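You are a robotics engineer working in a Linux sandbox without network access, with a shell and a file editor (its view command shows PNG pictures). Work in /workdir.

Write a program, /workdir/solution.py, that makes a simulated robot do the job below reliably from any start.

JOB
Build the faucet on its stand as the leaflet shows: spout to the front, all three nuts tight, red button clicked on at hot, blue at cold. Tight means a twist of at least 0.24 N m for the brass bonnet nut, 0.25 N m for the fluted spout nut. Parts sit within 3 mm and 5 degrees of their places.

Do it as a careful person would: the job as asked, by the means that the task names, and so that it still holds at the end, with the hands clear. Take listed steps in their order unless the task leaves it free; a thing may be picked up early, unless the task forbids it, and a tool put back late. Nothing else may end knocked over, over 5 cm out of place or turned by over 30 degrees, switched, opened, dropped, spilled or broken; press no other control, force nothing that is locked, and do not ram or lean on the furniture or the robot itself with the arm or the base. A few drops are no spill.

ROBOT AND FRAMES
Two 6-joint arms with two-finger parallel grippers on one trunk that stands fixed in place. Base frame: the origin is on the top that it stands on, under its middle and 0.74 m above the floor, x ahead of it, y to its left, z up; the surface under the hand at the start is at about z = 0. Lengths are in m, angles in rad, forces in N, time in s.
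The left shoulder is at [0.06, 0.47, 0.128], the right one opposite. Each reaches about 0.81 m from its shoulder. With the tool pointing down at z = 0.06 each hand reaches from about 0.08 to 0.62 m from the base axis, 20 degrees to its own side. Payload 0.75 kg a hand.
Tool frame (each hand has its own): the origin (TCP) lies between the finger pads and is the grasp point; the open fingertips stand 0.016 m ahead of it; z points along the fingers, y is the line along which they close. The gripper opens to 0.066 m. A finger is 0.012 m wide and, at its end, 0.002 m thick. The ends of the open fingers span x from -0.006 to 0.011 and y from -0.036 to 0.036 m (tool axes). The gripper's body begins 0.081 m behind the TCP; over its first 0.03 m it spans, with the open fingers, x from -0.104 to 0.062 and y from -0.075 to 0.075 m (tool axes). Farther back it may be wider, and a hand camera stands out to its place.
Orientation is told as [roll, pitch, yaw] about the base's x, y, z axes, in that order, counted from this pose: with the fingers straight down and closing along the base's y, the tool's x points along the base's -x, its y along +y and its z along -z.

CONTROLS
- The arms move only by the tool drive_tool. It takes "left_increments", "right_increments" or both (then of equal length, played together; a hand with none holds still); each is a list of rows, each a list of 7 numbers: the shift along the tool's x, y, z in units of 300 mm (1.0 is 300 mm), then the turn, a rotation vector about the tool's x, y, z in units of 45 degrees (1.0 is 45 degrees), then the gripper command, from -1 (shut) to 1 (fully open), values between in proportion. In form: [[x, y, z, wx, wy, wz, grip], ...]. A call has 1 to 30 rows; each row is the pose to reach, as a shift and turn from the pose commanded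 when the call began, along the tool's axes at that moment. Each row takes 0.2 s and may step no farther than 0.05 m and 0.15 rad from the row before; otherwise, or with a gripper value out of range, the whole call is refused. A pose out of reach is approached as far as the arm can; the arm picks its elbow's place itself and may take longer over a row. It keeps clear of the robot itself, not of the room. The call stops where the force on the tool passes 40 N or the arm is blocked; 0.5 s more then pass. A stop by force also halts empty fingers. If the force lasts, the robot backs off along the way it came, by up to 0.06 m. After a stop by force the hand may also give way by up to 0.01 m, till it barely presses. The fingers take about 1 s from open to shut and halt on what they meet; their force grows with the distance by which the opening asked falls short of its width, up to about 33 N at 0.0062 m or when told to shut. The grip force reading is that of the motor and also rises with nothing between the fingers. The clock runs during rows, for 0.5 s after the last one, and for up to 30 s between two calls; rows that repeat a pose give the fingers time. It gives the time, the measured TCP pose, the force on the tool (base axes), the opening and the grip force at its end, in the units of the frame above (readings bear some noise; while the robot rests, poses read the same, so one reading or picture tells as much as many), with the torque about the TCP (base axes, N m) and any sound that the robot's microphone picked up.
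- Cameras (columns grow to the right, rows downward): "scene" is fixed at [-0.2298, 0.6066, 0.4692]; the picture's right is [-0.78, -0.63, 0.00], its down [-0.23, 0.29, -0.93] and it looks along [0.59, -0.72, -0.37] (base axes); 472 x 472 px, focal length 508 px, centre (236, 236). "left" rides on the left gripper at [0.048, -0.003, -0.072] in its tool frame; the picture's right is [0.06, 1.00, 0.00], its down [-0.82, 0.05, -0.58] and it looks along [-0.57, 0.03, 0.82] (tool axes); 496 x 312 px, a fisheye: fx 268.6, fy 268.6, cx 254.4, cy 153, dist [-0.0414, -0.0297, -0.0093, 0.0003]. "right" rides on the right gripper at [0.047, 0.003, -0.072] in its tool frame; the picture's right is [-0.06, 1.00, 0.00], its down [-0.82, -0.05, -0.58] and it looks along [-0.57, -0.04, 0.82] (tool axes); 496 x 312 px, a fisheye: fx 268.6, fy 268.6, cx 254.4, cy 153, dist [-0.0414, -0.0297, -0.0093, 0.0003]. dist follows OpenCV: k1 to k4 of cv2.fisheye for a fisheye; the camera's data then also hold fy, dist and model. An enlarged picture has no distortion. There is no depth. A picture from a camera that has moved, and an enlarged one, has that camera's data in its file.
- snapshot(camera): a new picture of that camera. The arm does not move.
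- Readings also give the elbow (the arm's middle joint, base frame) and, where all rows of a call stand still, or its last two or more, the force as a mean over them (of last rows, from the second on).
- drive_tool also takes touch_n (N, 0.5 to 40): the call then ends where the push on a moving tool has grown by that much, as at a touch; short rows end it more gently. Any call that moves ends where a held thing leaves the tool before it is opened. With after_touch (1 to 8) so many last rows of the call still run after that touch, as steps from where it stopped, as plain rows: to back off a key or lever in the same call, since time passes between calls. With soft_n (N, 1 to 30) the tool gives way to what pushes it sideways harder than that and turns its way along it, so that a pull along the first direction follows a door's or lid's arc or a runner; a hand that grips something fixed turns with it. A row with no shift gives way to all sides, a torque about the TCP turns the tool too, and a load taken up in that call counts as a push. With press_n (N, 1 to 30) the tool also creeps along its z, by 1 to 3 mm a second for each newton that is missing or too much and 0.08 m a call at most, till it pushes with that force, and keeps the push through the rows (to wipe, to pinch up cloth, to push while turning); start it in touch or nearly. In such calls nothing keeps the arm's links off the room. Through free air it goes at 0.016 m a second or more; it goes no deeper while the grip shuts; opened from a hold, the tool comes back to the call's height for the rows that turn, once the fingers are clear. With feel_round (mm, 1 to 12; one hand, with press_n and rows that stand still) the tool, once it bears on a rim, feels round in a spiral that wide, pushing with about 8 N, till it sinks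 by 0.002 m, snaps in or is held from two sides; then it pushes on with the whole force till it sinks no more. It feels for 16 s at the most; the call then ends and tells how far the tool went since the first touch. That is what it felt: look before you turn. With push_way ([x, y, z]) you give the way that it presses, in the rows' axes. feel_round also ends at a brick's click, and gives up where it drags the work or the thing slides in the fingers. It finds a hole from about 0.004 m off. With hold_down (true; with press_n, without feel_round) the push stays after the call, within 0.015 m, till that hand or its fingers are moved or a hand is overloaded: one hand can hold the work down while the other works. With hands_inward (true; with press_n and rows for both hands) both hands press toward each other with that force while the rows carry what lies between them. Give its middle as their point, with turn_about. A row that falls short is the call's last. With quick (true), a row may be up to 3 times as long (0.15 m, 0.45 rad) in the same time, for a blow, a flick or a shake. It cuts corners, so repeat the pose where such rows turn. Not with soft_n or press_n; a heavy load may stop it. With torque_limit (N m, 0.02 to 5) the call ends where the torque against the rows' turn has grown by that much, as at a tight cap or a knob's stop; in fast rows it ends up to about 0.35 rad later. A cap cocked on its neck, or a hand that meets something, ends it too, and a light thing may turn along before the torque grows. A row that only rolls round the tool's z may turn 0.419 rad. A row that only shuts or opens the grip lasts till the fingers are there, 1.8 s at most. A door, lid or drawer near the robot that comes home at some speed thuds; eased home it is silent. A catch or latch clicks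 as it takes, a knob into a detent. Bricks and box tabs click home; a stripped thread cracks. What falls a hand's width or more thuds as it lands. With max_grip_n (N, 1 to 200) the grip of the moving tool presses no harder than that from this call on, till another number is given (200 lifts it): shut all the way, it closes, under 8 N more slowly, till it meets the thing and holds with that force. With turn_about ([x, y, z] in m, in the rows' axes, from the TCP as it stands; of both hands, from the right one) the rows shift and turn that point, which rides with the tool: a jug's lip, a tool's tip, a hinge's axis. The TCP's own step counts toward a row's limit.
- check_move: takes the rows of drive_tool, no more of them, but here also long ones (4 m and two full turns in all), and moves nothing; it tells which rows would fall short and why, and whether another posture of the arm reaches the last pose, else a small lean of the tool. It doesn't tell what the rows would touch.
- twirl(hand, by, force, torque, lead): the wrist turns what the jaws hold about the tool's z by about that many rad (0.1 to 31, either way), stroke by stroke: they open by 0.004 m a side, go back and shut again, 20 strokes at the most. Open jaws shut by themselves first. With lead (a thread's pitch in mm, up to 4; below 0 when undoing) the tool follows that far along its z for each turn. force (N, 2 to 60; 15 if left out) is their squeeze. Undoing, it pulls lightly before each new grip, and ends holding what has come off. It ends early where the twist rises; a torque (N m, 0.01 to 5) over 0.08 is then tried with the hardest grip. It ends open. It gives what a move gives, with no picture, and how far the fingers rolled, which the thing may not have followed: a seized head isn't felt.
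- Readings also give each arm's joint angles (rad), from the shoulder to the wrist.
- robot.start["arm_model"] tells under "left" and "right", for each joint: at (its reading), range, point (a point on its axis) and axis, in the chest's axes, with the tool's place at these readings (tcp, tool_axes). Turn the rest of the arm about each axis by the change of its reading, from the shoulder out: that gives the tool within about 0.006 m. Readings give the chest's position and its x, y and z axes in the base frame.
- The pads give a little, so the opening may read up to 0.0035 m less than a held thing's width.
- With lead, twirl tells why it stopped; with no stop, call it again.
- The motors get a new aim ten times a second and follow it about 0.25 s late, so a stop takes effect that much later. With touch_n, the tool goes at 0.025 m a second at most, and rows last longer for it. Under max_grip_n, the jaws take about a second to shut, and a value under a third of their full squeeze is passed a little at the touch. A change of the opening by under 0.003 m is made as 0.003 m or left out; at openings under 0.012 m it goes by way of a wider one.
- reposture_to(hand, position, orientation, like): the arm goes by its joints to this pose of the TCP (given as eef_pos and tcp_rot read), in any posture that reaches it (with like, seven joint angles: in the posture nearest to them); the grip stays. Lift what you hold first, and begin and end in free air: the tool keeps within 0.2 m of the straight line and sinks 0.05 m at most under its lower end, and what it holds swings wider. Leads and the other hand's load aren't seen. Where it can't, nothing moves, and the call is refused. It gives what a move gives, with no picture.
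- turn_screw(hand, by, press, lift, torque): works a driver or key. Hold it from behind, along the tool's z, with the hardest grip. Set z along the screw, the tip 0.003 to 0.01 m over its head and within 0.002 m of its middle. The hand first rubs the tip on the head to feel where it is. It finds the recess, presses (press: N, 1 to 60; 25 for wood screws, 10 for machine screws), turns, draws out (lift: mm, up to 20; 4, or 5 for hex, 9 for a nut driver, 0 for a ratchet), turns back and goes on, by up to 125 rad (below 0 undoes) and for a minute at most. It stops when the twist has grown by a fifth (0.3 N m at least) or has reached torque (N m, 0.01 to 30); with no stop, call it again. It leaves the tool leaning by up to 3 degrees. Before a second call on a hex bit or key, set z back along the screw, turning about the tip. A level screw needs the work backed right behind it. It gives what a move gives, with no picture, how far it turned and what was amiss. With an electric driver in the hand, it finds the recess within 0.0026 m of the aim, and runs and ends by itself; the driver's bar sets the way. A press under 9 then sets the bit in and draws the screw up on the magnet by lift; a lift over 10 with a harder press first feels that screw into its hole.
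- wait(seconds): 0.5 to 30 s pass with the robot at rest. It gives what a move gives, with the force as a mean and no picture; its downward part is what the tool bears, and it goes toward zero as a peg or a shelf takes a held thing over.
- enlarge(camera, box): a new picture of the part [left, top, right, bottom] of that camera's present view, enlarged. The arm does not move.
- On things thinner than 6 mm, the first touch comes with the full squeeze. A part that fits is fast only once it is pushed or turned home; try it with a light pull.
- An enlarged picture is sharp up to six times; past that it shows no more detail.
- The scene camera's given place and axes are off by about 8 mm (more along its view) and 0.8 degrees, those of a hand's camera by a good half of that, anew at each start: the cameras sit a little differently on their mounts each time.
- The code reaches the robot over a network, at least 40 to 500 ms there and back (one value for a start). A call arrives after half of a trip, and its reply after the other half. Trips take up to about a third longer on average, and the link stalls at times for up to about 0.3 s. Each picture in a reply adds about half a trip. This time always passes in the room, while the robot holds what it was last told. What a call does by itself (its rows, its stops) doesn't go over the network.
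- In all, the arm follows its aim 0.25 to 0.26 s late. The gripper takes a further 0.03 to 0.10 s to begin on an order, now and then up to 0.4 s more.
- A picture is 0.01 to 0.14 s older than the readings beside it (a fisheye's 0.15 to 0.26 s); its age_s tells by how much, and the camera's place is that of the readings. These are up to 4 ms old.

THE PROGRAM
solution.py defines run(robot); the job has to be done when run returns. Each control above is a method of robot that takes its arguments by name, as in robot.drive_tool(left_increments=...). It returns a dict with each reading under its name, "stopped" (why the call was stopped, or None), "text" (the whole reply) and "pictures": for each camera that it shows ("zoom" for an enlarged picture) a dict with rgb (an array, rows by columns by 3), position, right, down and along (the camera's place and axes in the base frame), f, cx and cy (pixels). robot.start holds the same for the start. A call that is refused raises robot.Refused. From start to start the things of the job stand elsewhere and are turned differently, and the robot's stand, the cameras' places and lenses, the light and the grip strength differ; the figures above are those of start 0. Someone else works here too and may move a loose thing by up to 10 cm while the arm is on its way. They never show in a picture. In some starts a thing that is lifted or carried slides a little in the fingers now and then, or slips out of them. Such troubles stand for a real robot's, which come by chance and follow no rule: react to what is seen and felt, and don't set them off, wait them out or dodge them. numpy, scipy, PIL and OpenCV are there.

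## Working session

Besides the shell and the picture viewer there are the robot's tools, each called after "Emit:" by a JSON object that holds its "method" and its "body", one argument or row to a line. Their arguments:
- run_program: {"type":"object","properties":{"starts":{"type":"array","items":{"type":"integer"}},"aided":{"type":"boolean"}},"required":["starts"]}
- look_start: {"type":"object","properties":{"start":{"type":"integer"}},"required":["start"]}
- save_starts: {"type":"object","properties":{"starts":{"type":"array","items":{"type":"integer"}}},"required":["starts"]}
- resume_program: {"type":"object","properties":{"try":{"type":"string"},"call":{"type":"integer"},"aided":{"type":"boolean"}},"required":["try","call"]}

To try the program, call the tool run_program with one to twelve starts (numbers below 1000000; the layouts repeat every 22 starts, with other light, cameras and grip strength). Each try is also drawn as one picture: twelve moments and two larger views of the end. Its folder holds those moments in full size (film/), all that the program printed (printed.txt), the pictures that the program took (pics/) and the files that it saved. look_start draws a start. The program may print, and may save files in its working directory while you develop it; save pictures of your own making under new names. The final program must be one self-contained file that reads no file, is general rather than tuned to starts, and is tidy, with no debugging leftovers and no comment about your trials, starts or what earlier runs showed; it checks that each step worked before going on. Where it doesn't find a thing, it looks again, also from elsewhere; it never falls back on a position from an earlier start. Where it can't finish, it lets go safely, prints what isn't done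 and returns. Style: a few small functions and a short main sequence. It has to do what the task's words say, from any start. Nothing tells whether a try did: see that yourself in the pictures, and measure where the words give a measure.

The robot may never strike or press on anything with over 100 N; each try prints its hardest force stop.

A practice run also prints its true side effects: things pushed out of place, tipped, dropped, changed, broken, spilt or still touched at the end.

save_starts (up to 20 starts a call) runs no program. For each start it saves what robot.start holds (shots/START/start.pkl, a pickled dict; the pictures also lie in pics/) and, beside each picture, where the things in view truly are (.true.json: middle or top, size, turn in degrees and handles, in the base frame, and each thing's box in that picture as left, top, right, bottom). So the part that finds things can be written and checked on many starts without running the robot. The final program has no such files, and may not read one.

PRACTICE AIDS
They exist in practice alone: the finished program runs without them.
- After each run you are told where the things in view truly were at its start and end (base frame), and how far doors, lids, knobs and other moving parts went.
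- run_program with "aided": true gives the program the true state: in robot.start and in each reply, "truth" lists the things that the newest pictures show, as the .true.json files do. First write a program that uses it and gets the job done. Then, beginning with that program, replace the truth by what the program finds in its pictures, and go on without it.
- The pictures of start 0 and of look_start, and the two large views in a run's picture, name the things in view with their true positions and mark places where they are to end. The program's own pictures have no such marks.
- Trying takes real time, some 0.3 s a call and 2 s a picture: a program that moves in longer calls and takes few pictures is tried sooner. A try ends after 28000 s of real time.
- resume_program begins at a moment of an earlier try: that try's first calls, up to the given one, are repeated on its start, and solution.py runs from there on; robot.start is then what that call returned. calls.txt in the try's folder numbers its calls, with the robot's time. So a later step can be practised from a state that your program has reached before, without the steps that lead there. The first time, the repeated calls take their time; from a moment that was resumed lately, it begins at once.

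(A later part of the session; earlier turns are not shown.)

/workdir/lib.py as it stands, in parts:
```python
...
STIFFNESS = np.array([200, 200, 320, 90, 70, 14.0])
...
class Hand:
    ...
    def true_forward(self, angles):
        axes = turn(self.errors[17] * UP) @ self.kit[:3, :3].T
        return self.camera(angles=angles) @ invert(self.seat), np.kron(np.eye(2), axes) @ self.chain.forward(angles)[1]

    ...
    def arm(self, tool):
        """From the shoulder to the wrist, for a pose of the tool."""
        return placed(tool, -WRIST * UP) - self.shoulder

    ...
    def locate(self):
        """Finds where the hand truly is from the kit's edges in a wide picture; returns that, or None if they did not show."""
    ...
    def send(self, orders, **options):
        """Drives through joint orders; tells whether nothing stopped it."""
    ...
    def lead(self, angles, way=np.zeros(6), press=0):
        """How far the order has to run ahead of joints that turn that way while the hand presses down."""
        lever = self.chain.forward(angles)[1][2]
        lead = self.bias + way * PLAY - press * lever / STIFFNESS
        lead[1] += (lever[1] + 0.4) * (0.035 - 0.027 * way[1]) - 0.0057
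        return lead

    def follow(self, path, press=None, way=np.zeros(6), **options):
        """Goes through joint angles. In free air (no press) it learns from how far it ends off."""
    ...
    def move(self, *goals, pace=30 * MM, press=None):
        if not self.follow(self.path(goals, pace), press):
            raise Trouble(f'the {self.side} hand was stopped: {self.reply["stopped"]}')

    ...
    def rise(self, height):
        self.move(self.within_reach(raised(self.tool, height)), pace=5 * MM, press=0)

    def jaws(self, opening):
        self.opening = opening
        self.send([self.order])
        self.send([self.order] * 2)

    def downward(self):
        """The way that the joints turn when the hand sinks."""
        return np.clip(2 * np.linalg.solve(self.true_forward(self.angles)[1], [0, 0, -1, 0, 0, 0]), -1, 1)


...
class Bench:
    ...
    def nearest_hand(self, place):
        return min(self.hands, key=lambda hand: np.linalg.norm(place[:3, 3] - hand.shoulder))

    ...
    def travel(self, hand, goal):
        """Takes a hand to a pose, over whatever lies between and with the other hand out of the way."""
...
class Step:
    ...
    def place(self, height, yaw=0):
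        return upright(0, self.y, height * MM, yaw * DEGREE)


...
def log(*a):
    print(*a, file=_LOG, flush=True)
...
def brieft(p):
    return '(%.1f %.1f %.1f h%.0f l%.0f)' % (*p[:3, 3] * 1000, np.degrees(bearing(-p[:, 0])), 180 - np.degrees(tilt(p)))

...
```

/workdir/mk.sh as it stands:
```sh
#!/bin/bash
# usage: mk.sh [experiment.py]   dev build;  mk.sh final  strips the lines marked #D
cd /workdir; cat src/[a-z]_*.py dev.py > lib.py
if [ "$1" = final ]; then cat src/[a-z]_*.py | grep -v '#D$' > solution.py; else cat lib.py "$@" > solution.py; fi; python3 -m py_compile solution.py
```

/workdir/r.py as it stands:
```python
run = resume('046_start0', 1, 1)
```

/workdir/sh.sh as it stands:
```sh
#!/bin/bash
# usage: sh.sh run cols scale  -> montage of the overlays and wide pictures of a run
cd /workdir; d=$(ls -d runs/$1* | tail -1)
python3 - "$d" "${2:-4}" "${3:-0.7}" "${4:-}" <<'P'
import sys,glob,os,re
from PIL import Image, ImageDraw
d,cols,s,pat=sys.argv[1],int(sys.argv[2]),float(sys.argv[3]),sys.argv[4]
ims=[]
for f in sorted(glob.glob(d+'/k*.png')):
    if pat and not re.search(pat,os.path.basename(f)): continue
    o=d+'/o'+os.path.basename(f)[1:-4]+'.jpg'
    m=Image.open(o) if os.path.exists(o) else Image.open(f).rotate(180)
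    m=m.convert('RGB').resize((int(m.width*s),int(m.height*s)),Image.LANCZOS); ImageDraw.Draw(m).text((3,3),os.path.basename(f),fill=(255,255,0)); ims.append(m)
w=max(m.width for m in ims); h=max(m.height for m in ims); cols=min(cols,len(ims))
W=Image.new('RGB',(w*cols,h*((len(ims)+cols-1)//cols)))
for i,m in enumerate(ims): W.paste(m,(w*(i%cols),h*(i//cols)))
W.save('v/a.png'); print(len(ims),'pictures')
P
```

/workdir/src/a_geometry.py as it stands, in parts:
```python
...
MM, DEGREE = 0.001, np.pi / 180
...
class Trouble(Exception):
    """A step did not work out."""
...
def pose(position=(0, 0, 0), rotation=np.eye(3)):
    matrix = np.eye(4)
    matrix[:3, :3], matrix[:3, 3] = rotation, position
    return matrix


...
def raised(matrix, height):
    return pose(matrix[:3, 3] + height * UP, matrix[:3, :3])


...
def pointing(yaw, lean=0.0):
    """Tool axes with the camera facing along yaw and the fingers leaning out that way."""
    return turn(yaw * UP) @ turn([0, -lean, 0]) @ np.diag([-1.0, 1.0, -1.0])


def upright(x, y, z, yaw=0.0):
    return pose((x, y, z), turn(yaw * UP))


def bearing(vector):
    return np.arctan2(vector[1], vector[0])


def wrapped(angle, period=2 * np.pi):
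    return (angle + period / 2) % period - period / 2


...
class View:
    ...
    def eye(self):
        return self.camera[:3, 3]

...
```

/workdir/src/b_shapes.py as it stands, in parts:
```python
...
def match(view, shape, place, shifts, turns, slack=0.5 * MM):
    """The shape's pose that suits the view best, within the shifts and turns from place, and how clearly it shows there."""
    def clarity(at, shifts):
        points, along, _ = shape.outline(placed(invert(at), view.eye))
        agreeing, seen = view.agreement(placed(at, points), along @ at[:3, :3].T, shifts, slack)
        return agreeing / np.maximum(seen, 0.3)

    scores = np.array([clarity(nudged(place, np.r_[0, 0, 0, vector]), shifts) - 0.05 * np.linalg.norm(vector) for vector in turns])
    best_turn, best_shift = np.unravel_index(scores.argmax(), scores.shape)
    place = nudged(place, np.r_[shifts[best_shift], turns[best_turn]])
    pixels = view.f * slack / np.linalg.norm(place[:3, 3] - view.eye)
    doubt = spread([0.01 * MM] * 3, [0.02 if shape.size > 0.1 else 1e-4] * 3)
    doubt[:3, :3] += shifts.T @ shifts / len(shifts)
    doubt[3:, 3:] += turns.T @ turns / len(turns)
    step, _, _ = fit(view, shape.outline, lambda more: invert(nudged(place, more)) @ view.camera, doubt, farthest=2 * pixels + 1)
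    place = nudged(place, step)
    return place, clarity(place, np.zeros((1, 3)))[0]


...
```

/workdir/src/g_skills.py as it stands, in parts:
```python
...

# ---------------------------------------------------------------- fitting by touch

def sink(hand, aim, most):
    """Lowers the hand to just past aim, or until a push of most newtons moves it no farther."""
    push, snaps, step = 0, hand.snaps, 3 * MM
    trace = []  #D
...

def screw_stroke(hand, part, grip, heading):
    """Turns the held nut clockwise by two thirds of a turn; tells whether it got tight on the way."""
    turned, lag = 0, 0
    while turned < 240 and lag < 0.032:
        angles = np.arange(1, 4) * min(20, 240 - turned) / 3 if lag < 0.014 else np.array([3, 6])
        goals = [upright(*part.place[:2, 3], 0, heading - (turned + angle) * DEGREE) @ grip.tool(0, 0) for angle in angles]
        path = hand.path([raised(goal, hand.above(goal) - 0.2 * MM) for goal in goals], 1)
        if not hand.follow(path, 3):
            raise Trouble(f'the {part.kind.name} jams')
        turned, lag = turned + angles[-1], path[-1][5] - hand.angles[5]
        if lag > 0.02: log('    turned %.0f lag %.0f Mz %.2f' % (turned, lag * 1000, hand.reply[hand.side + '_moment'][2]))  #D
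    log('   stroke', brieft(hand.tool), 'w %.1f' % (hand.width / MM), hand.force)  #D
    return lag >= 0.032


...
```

View /workdir/start0/pics/000_scene.png

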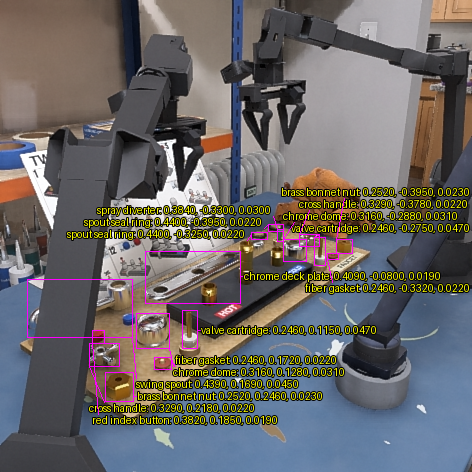

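```bash
cd /workdir && ./lg 048_start2 200 | grep -vE 'found|tips|plan' | tail -22; ./tr 048_start2 612 653 | cut -c1-170
```

```text
 stroke (0.7 -104.7 86.3 h-75 l0) w 30.9 [11.9 8.9 2.1]
 stroke (0.5 -103.7 84.6 h-75 l0) w 30.9 [11.7 8.2 -0.4]
 stroke (0.6 -103.9 83.2 h-75 l0) w 30.9 [5.7 4. 0. ]
 stroke (0.7 -105.2 82.2 h-75 l0) w 30.9 [12.1 8. 0.2]
 stroke (0.5 -105.2 83.0 h-75 l0) w 30.9 [11.3 9.5 2.5]
 turned 20 lag 34 Mz 0.52
 stroke (-2.3 -100.9 84.6 h147 l0) w 30.9 [-10.9 -9.2 1.6]
 set bonnet nut k032 (0.0 -101.6 63.6 y148 t0.0) moved [0. -0. 0.6 0. 0. 1.1] c 0.25 TRUE d[-0. -0.4 -0.6] z63 y27 t0
== STEP 6 bonnet nut y=102 call 497 t=937
 pre bonnet nut k033 (-40.3 321.8 12.0 y14 t0.0) moved [1.7 -0.2 0. 0. -0. -5.7] c 0.25 TRUE d[-0.7 0.2 -0. ] z12 y134 t0
 reach [0.1 -1.4 -0.2 -0.3 0.2 0. ] [0.9 -1.7 5.4]
 shut [1.4 0.1 -0.2] w 31.2 f 30.4
 held bonnet nut k034 (-0.6 101.9 127.0 y-60 t0.8) moved [-0.4 0.7 0. 0. -0. -0.1] c 0.23 TRUE d[-0.4 0.2 -0. ] z127 y60 t1
 over [0.3 0.5 54.6 0.6 -0. 0.1] headroom 61
 sink 4 48.4/5 38.9/3 32.8/2 .. 8.3/4 5.2/4 0.5/4 0.4/12 0.4/6 [-0.8 -0.7] [-7.3 10.7]
 stroke (-3.3 101.8 91.1 h-180 l0) w 30.9 [13.8 -19.7 5.4]
 stroke (-4.0 101.8 89.5 h-179 l0) w 30.9 [12.6 -18.2 6.4]
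 stroke (-4.0 101.8 86.9 h-180 l0) w 30.9 [11.1 -16.4 4.7]
 stroke (-4.4 102.1 85.1 h-180 l0) w 30.9 [-3.7 2.5 -0.1]
 stroke (-3.1 102.0 82.5 h-179 l0) w 30.9 [4.5 -8.8 0.2]
 stroke (-3.4 102.0 82.6 h-179 l0) w 30.9 [4.3 -10.6 -0.4]
 #652 drive_tool: stopped in row 5 (left hand): the force on the tool passed its limit at 40 N (the readings are from after the stop); the commanded pose is now the measured one
#612 l rows 8 (1.6 102.1 83.7 h20 l0) F [-10 9 2] w 30.9/0.0 lag [-4 28 -14 4 10 -5] bias [-0 6 -2 -0 0 2] dq [0 2 -2 0 -4 -351]
#613 l rows 8 (1.7 101.2 83.6 h1 l0) F [-7 8 4] w 30.9/0.0 lag [-3 24 -5 -0 4 -8] bias [-0 6 -2 -0 0 2] dq [-1 10 -19 4 12 -346]
#614 l rows 8 (1.4 100.4 83.5 h-19 l0) F [-13 19 -0] w 30.9/0.0 lag [2 17 8 -4 -8 -10] bias [-0 6 -2 -0 0 2] dq [2 13 -23 -1 17 -346]
#615 l rows 8 (0.8 99.5 83.2 h-40 l0) F [-14 17 1] w 30.9/0.0 lag [1 20 1 -2 -1 -5] bias [-0 6 -2 -0 0 2] dq [3 0 0 -2 -4 -352]
#616 l rows 8 (-0.1 99.3 83.1 h-59 l0) F [-12 16 -0] w 30.9/0.0 lag [1 22 -3 -2 -0 -8] bias [-0 6 -2 -0 0 2] dq [2 -1 2 1 -1 -345]
#617 l rows 8 (-0.8 99.2 83.3 h-80 l0) F [11 -16 1] w 30.9/0.0 lag [1 -13 -1 -3 4 -4] bias [-0 6 -2 -0 0 2] dq [3 -8 14 -2 -11 -350]
#618 l rows 8 (-1.7 99.4 82.9 h-99 l0) F [-2 3 -2] w 30.9/0.0 lag [1 -13 -4 -1 5 -8] bias [-0 6 -2 -0 0 2] dq [2 -3 7 0 -3 -343]
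#619 l rows 8 (-2.2 99.8 83.0 h-119 l0) F [13 -16 4] w 30.9/0.0 lag [0 -18 7 -1 -5 -11] bias [-0 6 -2 -0 0 2] dq [2 0 -0 -2 5 -345]
#620 l rows 8 (-3.0 100.4 82.8 h-140 l0) F [16 -20 5] w 30.9/0.0 lag [1 -10 -8 0 8 -4] bias [-0 6 -2 -0 0 2] dq [-0 -14 26 4 -18 -356]
#621 l rows 8 (-3.0 101.1 82.7 h-159 l0) F [8 -12 -1] w 30.9/0.0 lag [-4 -20 10 -4 -9 -11] bias [-0 6 -2 -0 0 2] dq [-0 3 -5 -1 10 -342]
#622 l rows 8 (-3.1 102.0 82.5 h-179 l0) F [4 -9 0] w 30.9/0.0 lag [-4 -14 0 -2 -1 -9] bias [-0 6 -2 -0 0 2] dq [-0 -11 21 -2 -14 -351]
#623 l rows 3 (-3.1 102.0 82.5 h-179 l0) F [6 -8 2] w 30.9/0.0 lag [-0 -6 -2 -0 0 4] bias [-0 6 -2 -0 0 2] dq [-0 0 -0 0 0 -2]
#624 l rows 1 (-2.7 101.9 82.3 h-179 l0) F [10 -11 3] w 45.9/46.0 lag [0 -7 -1 1 0 4] bias [-0 6 -2 -0 0 2] dq [-0 1 -2 -1 -0 -0]
#625 l rows 2 (-2.8 101.9 82.3 h-179 l0) F [9 -11 2] w 45.9/46.0 lag [-0 -6 -1 1 1 4] bias [-0 6 -2 -0 0 2] dq [0 -0 1 -0 -0 0]
#626 l rows 22 (0.6 102.6 85.3 h-60 l0) F [0 -2 3] w 45.9/46.0 lag [-4 14 -6 0 2 9] bias [-0 6 -2 -0 0 2] dq [-10 15 -39 5 23 2076]
#627 l rows 22 (-0.1 104.0 83.9 h60 l0) F [-1 2 -5] w 45.9/46.0 lag [1 -22 -8 0 3 1] bias [-0 5 -1 -1 -0 3] dq [0 -20 42 -4 -22 2102]
#628 l rows 1 (0.8 103.8 84.4 h61 l0) F [2 -3 -4] w 30.9/0.0 lag [1 -20 -10 3 9 -1] bias [-1 6 -5 1 2 1] dq [-0 -2 2 -3 -6 2]
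#629 l rows 2 (0.8 103.8 84.4 h61 l0) F [3 -2 -4] w 30.9/0.0 lag [1 -20 -10 3 9 -1] bias [-1 6 -5 1 2 1] dq [0 0 0 0 0 0]
#630 l rows 8 (1.4 103.0 84.1 h40 l0) F [-10 13 2] w 30.9/0.0 lag [-4 18 2 4 -6 -3] bias [-1 6 -5 1 2 1] dq [-2 20 -35 5 26 -357]
#631 l rows 8 (1.6 102.0 83.9 h20 l0) F [-12 16 -1] w 30.9/0.0 lag [-1 23 -6 3 2 -5] bias [-1 6 -5 1 2 1] dq [0 2 -3 1 -4 -347]
#632 l rows 8 (1.7 101.1 83.5 h1 l0) F [-9 10 3] w 30.9/0.0 lag [-4 24 -8 1 6 -8] bias [-1 6 -5 1 2 1] dq [-0 6 -9 3 2 -346]
#633 l rows 8 (1.3 100.2 83.4 h-20 l0) F [-13 17 0] w 30.9/0.0 lag [0 20 -0 -1 -2 -3] bias [-1 6 -5 1 2 1] dq [3 9 -17 -4 11 -352]
#634 l rows 8 (0.8 99.6 83.5 h-40 l0) F [-12 16 0] w 30.9/0.0 lag [1 25 -10 1 7 -5] bias [-1 6 -5 1 2 1] dq [1 -2 3 2 -5 -346]
#635 l rows 8 (-0.1 98.9 83.2 h-60 l0) F [-15 19 -0] w 30.9/0.0 lag [-1 13 11 -2 -12 -4] bias [-1 6 -5 1 2 1] dq [4 13 -24 -2 21 -348]
#636 l rows 8 (-0.6 99.0 83.2 h-80 l0) F [16 -20 5] w 30.9/0.0 lag [0 -15 -1 -0 4 -4] bias [-1 6 -5 1 2 1] dq [1 -15 28 1 -24 -347]
#637 l rows 8 (-1.5 99.1 83.0 h-100 l0) F [10 -12 0] w 30.9/0.0 lag [-0 -19 6 -2 -3 -3] bias [-1 6 -5 1 2 1] dq [2 1 -1 -2 4 -348]
#638 l rows 8 (-2.4 99.6 83.1 h-120 l0) F [2 -2 0] w 30.9/0.0 lag [-0 -14 -1 0 1 -5] bias [-1 6 -5 1 2 1] dq [1 -9 17 0 -10 -345]
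#639 l rows 8 (-2.9 100.3 83.0 h-140 l0) F [0 -0 -1] w 30.9/0.0 lag [1 -16 1 -1 -1 -7] bias [-1 6 -5 1 2 1] dq [0 -5 9 1 -3 -347]
#640 l rows 8 (-3.3 101.1 82.8 h-159 l0) F [10 -14 1] w 30.9/0.0 lag [-5 -16 1 -4 -3 -8] bias [-1 6 -5 1 2 1] dq [-0 -6 12 0 -5 -348]
#641 l rows 8 (-3.4 102.0 82.6 h-179 l0) F [4 -11 -0] w 30.9/0.0 lag [-4 -15 -0 -5 -2 -18] bias [-1 6 -5 1 2 1] dq [-1 -7 13 1 -7 -339]
#642 l rows 3 (-3.4 101.9 82.6 h-179 l0) F [7 -10 2] w 30.9/0.0 lag [-1 -4 -7 2 4 4] bias [-1 6 -5 1 2 1] dq [1 -1 2 -2 -2 -3]
#643 l rows 1 (-3.3 102.4 83.7 h-179 l0) F [-7 10 -4] w 45.9/46.0 lag [-1 -5 -1 2 -3 -2] bias [-1 6 -5 1 2 1] dq [-1 1 -5 1 7 6]
#644 l rows 2 (-3.2 102.2 84.1 h-179 l0) F [-6 8 -5] w 45.9/46.0 lag [-1 -6 2 2 -5 -2] bias [-1 6 -5 1 2 1] dq [0 1 -3 -0 2 0]
#645 l rows 21 (1.6 102.4 86.6 h-60 l0) F [-5 6 0] w 45.9/46.0 lag [-2 17 -9 -2 7 9] bias [-1 6 -5 1 2 1] dq [-12 12 -30 5 9 2061]
#646 l rows 22 (0.7 103.6 83.8 h60 l0) F [15 -20 1] w 45.9/46.0 lag [2 -26 1 -2 -1 2] bias [0 8 -6 -2 4 3] dq [1 -11 29 -7 -10 2102]
#647 l rows 1 (0.9 103.4 84.0 h61 l0) F [2 -3 -4] w 30.9/0.0 lag [2 -25 1 -1 1 -1] bias [-0 7 -5 -0 3 1] dq [0 -1 0 -1 -2 2]
#648 l rows 2 (0.9 103.4 84.0 h61 l0) F [2 -2 -4] w 30.9/0.0 lag [2 -25 1 -1 1 -1] bias [-0 7 -5 -0 3 1] dq [-0 0 -0 -0 0 0]
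#649 l rows 8 (1.4 103.2 83.6 h44 l0) F [-10 11 2] w 32.4/0.0 lag [-1 27 -14 -4 9 -58] bias [-0 7 -5 -0 3 1] dq [-4 2 -3 9 -2 -301]
#650 l rows 8 (4.4 103.4 83.5 h23 l0) F [-9 12 0] w 35.4/0.0 lag [5 23 -4 3 4 -42] bias [-0 7 -5 -0 3 1] dq [-1 11 -21 -11 9 -364]
#651 l rows 8 (11.2 100.9 83.6 h3 l2) F [3 1 0] w 32.1/0.0 lag [11 20 1 11 27 -35] bias [-0 7 -5 -0 3 1] dq [-6 9 -16 -4 -18 -356]
#652 l rows 8 (12.9 100.0 83.2 h-3 l2) F [11 -14 10] w 30.9/0.0 lag [14 25 -9 11 41 -286] bias [-0 7 -5 -0 3 1] dq [-1 1 -1 0 -9 -97]
```

```bash
cd /workdir && python3 - <<'P'
import re
p='src/g_skills.py'; s=open(p).read()
a=s.index('def screw_stroke'); 
s=s[:a]+'''def screw_stroke(hand):
    """Turns the held nut clockwise by two thirds of a turn, pressing lightly; tells whether it got tight on the way."""
    clockwise = -np.sign(hand.true_forward(hand.angles)[1][5, 5]) * np.eye(6)[5]
    order, twist = hand.angles + hand.lead(hand.angles, hand.downward(), 2) * (clockwise == 0), 0
    end = order @ clockwise + 240 * DEGREE
    while order @ clockwise < end and twist < TIGHT:
        order = order + clockwise * (15 if twist < 0.2 else 4) * DEGREE
        if not hand.send([order] * 2):
            raise Trouble('a nut jams')
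        twist = (order - hand.angles) @ clockwise * STIFFNESS[5]
        if twist > 0.2: log('    left %.0f twist %.2f Mz %.2f w %.1f' % ((end - order @ clockwise) / DEGREE, twist, hand.reply[hand.side + '_moment'][2], hand.width / MM))  #D
    log('   stroke', brieft(hand.tool), 'w %.1f twist %.2f' % (hand.width / MM, twist), hand.force)  #D
    return twist >= TIGHT


def tighten(bench, part, seat):
    """Screws a nut down to its seat, stroke by stroke."""
    hand, grip = bench.nearest_hand(part.place), part.kind.grip
    first = bearing(hand.arm(part.place)) + 120 * DEGREE
    heading = first + wrapped(bearing(part.place[:, 0]) - first, 60 * DEGREE)
    tool = pose([*part.place[:2, 3], seat + grip.tool(0, 0)[2, 3] + 3 * MM], pointing(heading))
    hand.opening = grip.release * MM
    bench.travel(hand, raised(tool, 45 * MM))
    hand.locate()
    for _ in range(10):
        hand.move(tool, pace=5 * MM)
        hand.jaws(0)
        if not -3 * MM < hand.width - grip.width * MM < 7 * MM:
            raise Trouble(f'the fingers missed the {part.kind.name}')
        tight = screw_stroke(hand)
        hand.follow([hand.angles], 0)
        hand.jaws(grip.release * MM)
        if tight:
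            part.place = upright(*part.place[:2, 3], seat, bearing(-hand.tool[:, 0]))
            return hand.rise(20 * MM)
        heading = bearing(-hand.tool[:, 0]) + 240 * DEGREE
        heading += 60 * DEGREE * round(wrapped(first - heading) / (60 * DEGREE))
        tool = pose(tool[:3, 3], pointing(heading))
        hand.move(pose(tool[:3, 3], pointing(heading - 120 * DEGREE)))
    raise Trouble(f'the {part.kind.name} does not get tight')
'''
s=s.replace("# ---------------------------------------------------------------- fitting by touch\n","# ---------------------------------------------------------------- fitting by touch\n\nTIGHT = 0.48  # N m at the wrist's motor: what the nuts need, the joint's friction and a margin\n\n")
open(p,'w').write(s)
p='src/b_shapes.py'; s=open(p).read()
s=s.replace("""    best_turn, best_shift = np.unravel""","""    scores -= 0.06 * np.linalg.norm(shifts, axis=1) / abs(shifts).max()
    best_turn, best_shift = np.unravel""")
open(p,'w').write(s)
P
echo "run = resume('048_start2', 6, 17)" > r.py; ./mk.sh r.py
```

```text
(no output)
```

Emit:
{"method": "resume_program", "body": {
  "try": "048_start2",
  "call": 497,
  "aided": true
}}

```text
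start 2: the program crashed; ended at 1324 s after 223 calls; force stops 1, the hardest at 40 N; side effects: tf seal0 is still touched; picture: runs/049_start2/film.png
truly, at the start (base frame, m): chrome deck plate middle [0.509, -0.08, 0.019], turned -90.0 degrees; valve cartridge middle [0.346, 0.115, 0.047], turned -90.0 degrees; fiber gasket middle [0.346, 0.172, 0.022], turned -90.0 degrees; chrome dome middle [0.416, 0.128, 0.031], turned -90.0 degrees; cross handle middle [0.277, 0.137, 0.01], turned 45.0 degrees; spout seal ring middle [0.54, -0.325, 0.022], turned -90.0 degrees; valve cartridge middle [0.346, -0.275, 0.047], turned -90.0 degrees; fiber gasket middle [0.346, -0.332, 0.022], turned -90.0 degrees; chrome dome middle [0.416, -0.288, 0.031], turned -90.0 degrees; cross handle middle [0.435, -0.404, 0.022], turned 153.0 degrees; spout seal ring middle [0.54, -0.395, 0.022], turned -90.0 degrees; swing spout middle [0.539, 0.169, 0.045], turned -180.0 degrees; spray diverter middle [0.581, -0.4, 0.018], turned 70.0 degrees; brass bonnet nut middle [0.348, 0.242, 0.023], turned 44.0 degrees; red index button middle [0.482, 0.185, 0.019], turned -90.0 degrees; brass bonnet nut middle [0.352, -0.395, 0.023], turned -90.0 degrees
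truly, at the end (base frame, m): chrome deck plate middle [0.39, -0.079, 0.049], turned -90.0 degrees; valve cartridge middle [0.388, 0.023, 0.087], turned -105.0 degrees; fiber gasket middle [0.389, 0.023, 0.079], turned -106.0 degrees; chrome dome middle [0.416, 0.129, 0.031], turned -90.0 degrees; cross handle middle [0.277, 0.137, 0.01], turned 45.0 degrees; spout seal ring middle [0.539, -0.324, 0.022], turned -90.0 degrees; valve cartridge middle [0.389, -0.18, 0.087], turned -75.0 degrees; fiber gasket middle [0.389, -0.18, 0.079], turned -46.0 degrees; chrome dome middle [0.416, -0.287, 0.031], turned -90.0 degrees; cross handle middle [0.434, -0.403, 0.022], turned 153.0 degrees; spout seal ring middle [0.539, -0.395, 0.022], turned -90.0 degrees; swing spout middle [0.538, 0.17, 0.045], turned -179.0 degrees; spray diverter middle [0.388, -0.079, 0.11], turned 78.0 degrees; brass bonnet nut middle [0.389, 0.022, 0.074], turned -48.0 degrees; red index button middle [0.482, 0.186, 0.019], turned -90.0 degrees; brass bonnet nut middle [0.389, -0.181, 0.074], turned -63.0 degrees
Traceback (most recent call last):
  File "solution.py", line 1459, in run
    checkpoint(bench, step); do_step(bench, step)
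                             ~~~~~~~^^^^^^^^^^^^^
  File "solution.py", line 1350, in do_step
    part = put_on(bench, fetch(bench, step), step)
                         ~~~~~^^^^^^^^^^^^^
  File "solution.py", line 1316, in fetch
    pick_up(bench, relay)
    ~~~~~~~^^^^^^^^^^^^^^
  File "solution.py", line 1132, in pick_up
    check_grip(hand, grip)
    ~~~~~~~~~~^^^^^^^^^^^^
  File "solution.py", line 1138, in check_grip
    raise Trouble(f'the {hand.load.kind.name} is not in the fingers')
<run_path>.Trouble: the seal ring is not in the fingers
```

```bash
cd /workdir; ./lg 049 200 | grep -vE 'found|tips'
```

```text
/workdir/runs/049_start2
== STEP 6 bonnet nut y=102 call 497 t=937
 plan bonnet nut left 4.5 (-41.8 322.1 34.9 h20 l8) -> (0.1 101.4 92.9 h-60 l8)
 pre bonnet nut k001 (-40.3 322.0 12.0 y14 t0.0) moved [1.7 -0. 0. 0. -0. -5.7] c 0.23 TRUE d[-0.7 0. -0. ] z12 y134 t0
 reach [0.4 -1.1 0.1 -0. 0.1 0. ] [1.3 -1.7 5.3]
 shut [0.3 -0.8 -0.6] w 30.9 f 29.9
 held bonnet nut k002 (-1.2 102.3 127.7 y-60 t0.9) moved [-0.5 0.9 0. 0. 0. -0.3] c 0.23 TRUE d[0.1 -0.1 0.3] z127 y60 t1
 over [-0.3 -0.1 54.6 0.4 -0.1 -0.1] headroom 61
 sink 4 46.9/3 39.8/3 33.3/3 .. 12.4/5 6.4/4 0.2/9 0.1/15 0.1/19 [-1.3 -0.4] [4. -6.4]
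 stroke (-1.6 102.2 86.9 h165 l1) w 30.9 twist 0.12 [-4.6 4.7 0.4]
 stroke (-1.5 102.8 85.6 h151 l1) w 30.9 twist 0.15 [0.6 -2.6 5.7]
 stroke (-1.0 102.8 85.7 h-164 l0) w 30.9 twist 0.10 [10. -13.9 8.9]
 stroke (0.1 102.9 86.4 h-178 l0) w 31.2 twist 0.06 [-1.1 1.4 0.4]
 stroke (-0.2 102.8 85.9 h167 l0) w 31.2 twist 0.11 [-9. 10.9 0.2]
 left 60 twist 0.32 Mz 0.29 w 31.2
 left 56 twist 0.41 Mz 0.42 w 31.2
 left 52 twist 0.55 Mz 0.61 w 31.2
 stroke (-0.7 103.5 85.4 h-139 l0) w 31.2 twist 0.55 [-7.1 7.1 0.1]
 set bonnet nut k003 (-0.0 101.6 63.0 y-138 t0.0) moved [-0. -0. -0. 0. -0. 1.] c 0.23 TRUE d[0. 0.4 0. ] z63 y42 t0
== STEP 7 diverter y=0 call 675 t=1244
 plan diverter right 5.6 (190.5 -320.8 41.5 h30 l17) -> (-1.2 -1.2 136.7 h45 l17)
 pre diverter k004 (193.3 -320.4 -0.0 y0 t0.0) moved [1.3 -0.4 -0. -0. -0. 0. ] c 0.26 TRUE d[-1.4 0.4 0. ] z0 y160 t0
 reach [-0.1 1.4 0.1 -0. 0.2 0.2] [2.5 -0.4 5.1]
 shut [-0.2 2.3 -0.8] w 11.7 f 30.0
 held diverter k005 (1.2 -0.4 128.2 y15 t0.7) moved [0.6 0.6 0. -0. 0. -0. ] c 0.28 TRUE d[-1. 0.3 0.8] z129 y177 t0
 over [0.3 -0. 28.7 0. -0.1 -0.1] headroom 33
 sink 4 27.1/6 23.4/5 20.2/5 .. 6.9/6 3.4/5 1.4/8 1.3/10 1.3/18 [0.6 0.5] [1.4 3.1]
 wiggle 1.2 [0.4 0.3 1.4]
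 sink 4 1.3/11 1.2/18 [0.8 0.8] [3.1 5. ]
 set diverter k006 (-0.0 0.0 93.6 y15 t0.0) moved [-0. 0. 1.6 0. 0. -0. ] c 0.16 TRUE d[-1.1 1. -1.6] z92 y168 t0
== STEP 8 seal ring y=0 call 711 t=1306
 plan seal ring right 7.3 (150.0 -244.1 35.0 h90 l0) -> (-118.4 1.0 15.0 h30 l0)
 pre seal ring k007 (151.1 -244.8 20.0 y-0 t0.0) moved [1.1 1.2 0. 0. -0. -0. ] c 0.43 TRUE d[-0.1 -0.2 -0. ] z20 y0 t0
 reach [0.1 1. 0.7 0.2 -0.1 0.2] [2.1 0.9 4.4]
 shut [-0.3 0.7 -1.4] w 37.8 f 29.9
```

```bash
cd /workdir && ls runs/049_start2/pics | wc -l; ls -la --time-style=full-iso runs/049_start2 | awk '{print $7,$9,$5}' | sort | head -60; ls runs/049_start2/pics | head; cat runs/049_start2/calls.txt | awk '{print $4}' | sort | uniq -c
```

```text
32
  
00:00:00.000000000 calls.txt 16340
00:00:00.000000000 film.png 1376697
06:32:04.570229619 .. 4096
06:32:04.576386290 solution.py 73507
07:01:18.585179123 cp06.pkl 1245126
07:01:27.386294048 k001_prebonnetnut.png 224396
07:01:27.391242868 k001_prebonnetnut.pkl 31357
07:01:27.398744948 o001_prebonnetnut.jpg 49494
07:01:50.770294903 k002_heldbonnetnut.png 299459
07:01:50.776076865 k002_heldbonnetnut.pkl 31357
07:01:50.781929044 o002_heldbonnetnut.jpg 65358
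07:14:03.758321693 k003_setbonnetnut.png 301986
07:14:03.761617275 k003_setbonnetnut.pkl 31357
07:14:03.766321693 o003_setbonnetnut.jpg 63647
07:14:03.771491095 cp07.pkl 1245166
07:14:11.810321987 k004_prediverter.png 238876
07:14:11.813278145 k004_prediverter.pkl 31357
07:14:11.818632035 o004_prediverter.jpg 47581
07:14:28.546322599 k005_helddiverter.png 292164
07:14:28.548798018 k005_helddiverter.pkl 31357
07:14:28.553579057 o005_helddiverter.jpg 58295
07:15:48.438325519 k006_setdiverter.png 296437
07:15:48.442752786 k006_setdiverter.pkl 31357
07:15:48.447587955 o006_setdiverter.jpg 57577
07:15:48.450244585 cp08.pkl 1245160
07:15:56.159085756 pics 4096
07:15:56.262325805 k007_presealring.png 265098
07:15:56.266724829 k007_presealring.pkl 31357
07:15:56.272293609 o007_presealring.jpg 58093
07:16:09.858326302 dev.log 2451
07:16:09.858326302 raw.pkl 181802
07:16:09.858326302 trace.log 34836
07:16:09.862326302 printed.txt 896
07:17:37.262329496 film 4096
07:17:37.342329499 . 4096
549_zoom.json
549_zoom.png
553_zoom.json
553_zoom.png
554_zoom.json
554_zoom.png
563_zoom.json
563_zoom.png
564_zoom.json
564_zoom.png
    635 drive_tool
     85 enlarge
```

```bash
cd /workdir && grep -l -E 'twirl|torque_limit' runs/*/solution.py *.py; for d in $(grep -l twirl runs/*/calls.txt); do echo $d; done; grep -h -E 'twirl' runs/*/dev.log runs/*/printed.txt | cut -c1-330 | head -20; ./sh.sh 049 3 0.7 'diverter|ring'
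```

```text
runs/017_start0/solution.py
runs/017_start0/calls.txt
   #197 twirl: fingers rolled: 4.643 | strokes: 4
twirl [  5.63 -96.79  86.78] F [1.6 2.1 2.9] [-0.16, 0.22, -0.04] w 0.066 q [0.9  0.16 1.86 0.01 1.12 3.06] t 314.3 None
   #198 twirl: fingers rolled: 0.244 | strokes: 3 | stopped: the arm has no room for the strokes
twirl [ -1.95 -99.52  74.13] F [-5.2 -8.8 -3.4] [0.02, 0.06, 0.05] w 0.0304 q [0.91 0.19 1.86 0.02 1.14 1.84] t 370.3 the arm has no room for the strokes
   #199 twirl: fingers rolled: 1.955 | strokes: 2 | stopped: the grip shut on nothing
twirl [  4.54 -94.18  73.04] F [ 0.2 -0.1  4.3] [-0.02, -0.1, -0.2] w 0.0469 q [0.9  0.21 1.85 0.03 1.13 2.28] t 431.2 the grip shut on nothing
   #200 twirl: fingers rolled: 0.0 | strokes: 0 | stopped: the jaws are shut, and hold nothing
twirl [  4.48 -93.75  73.03] F [0.1 0.3 4.7] [-0.08, -0.12, -0.22] w 0.0467 q [0.9  0.21 1.85 0.03 1.12 2.29] t 433.3 the jaws are shut, and hold nothing
4 pictures
```

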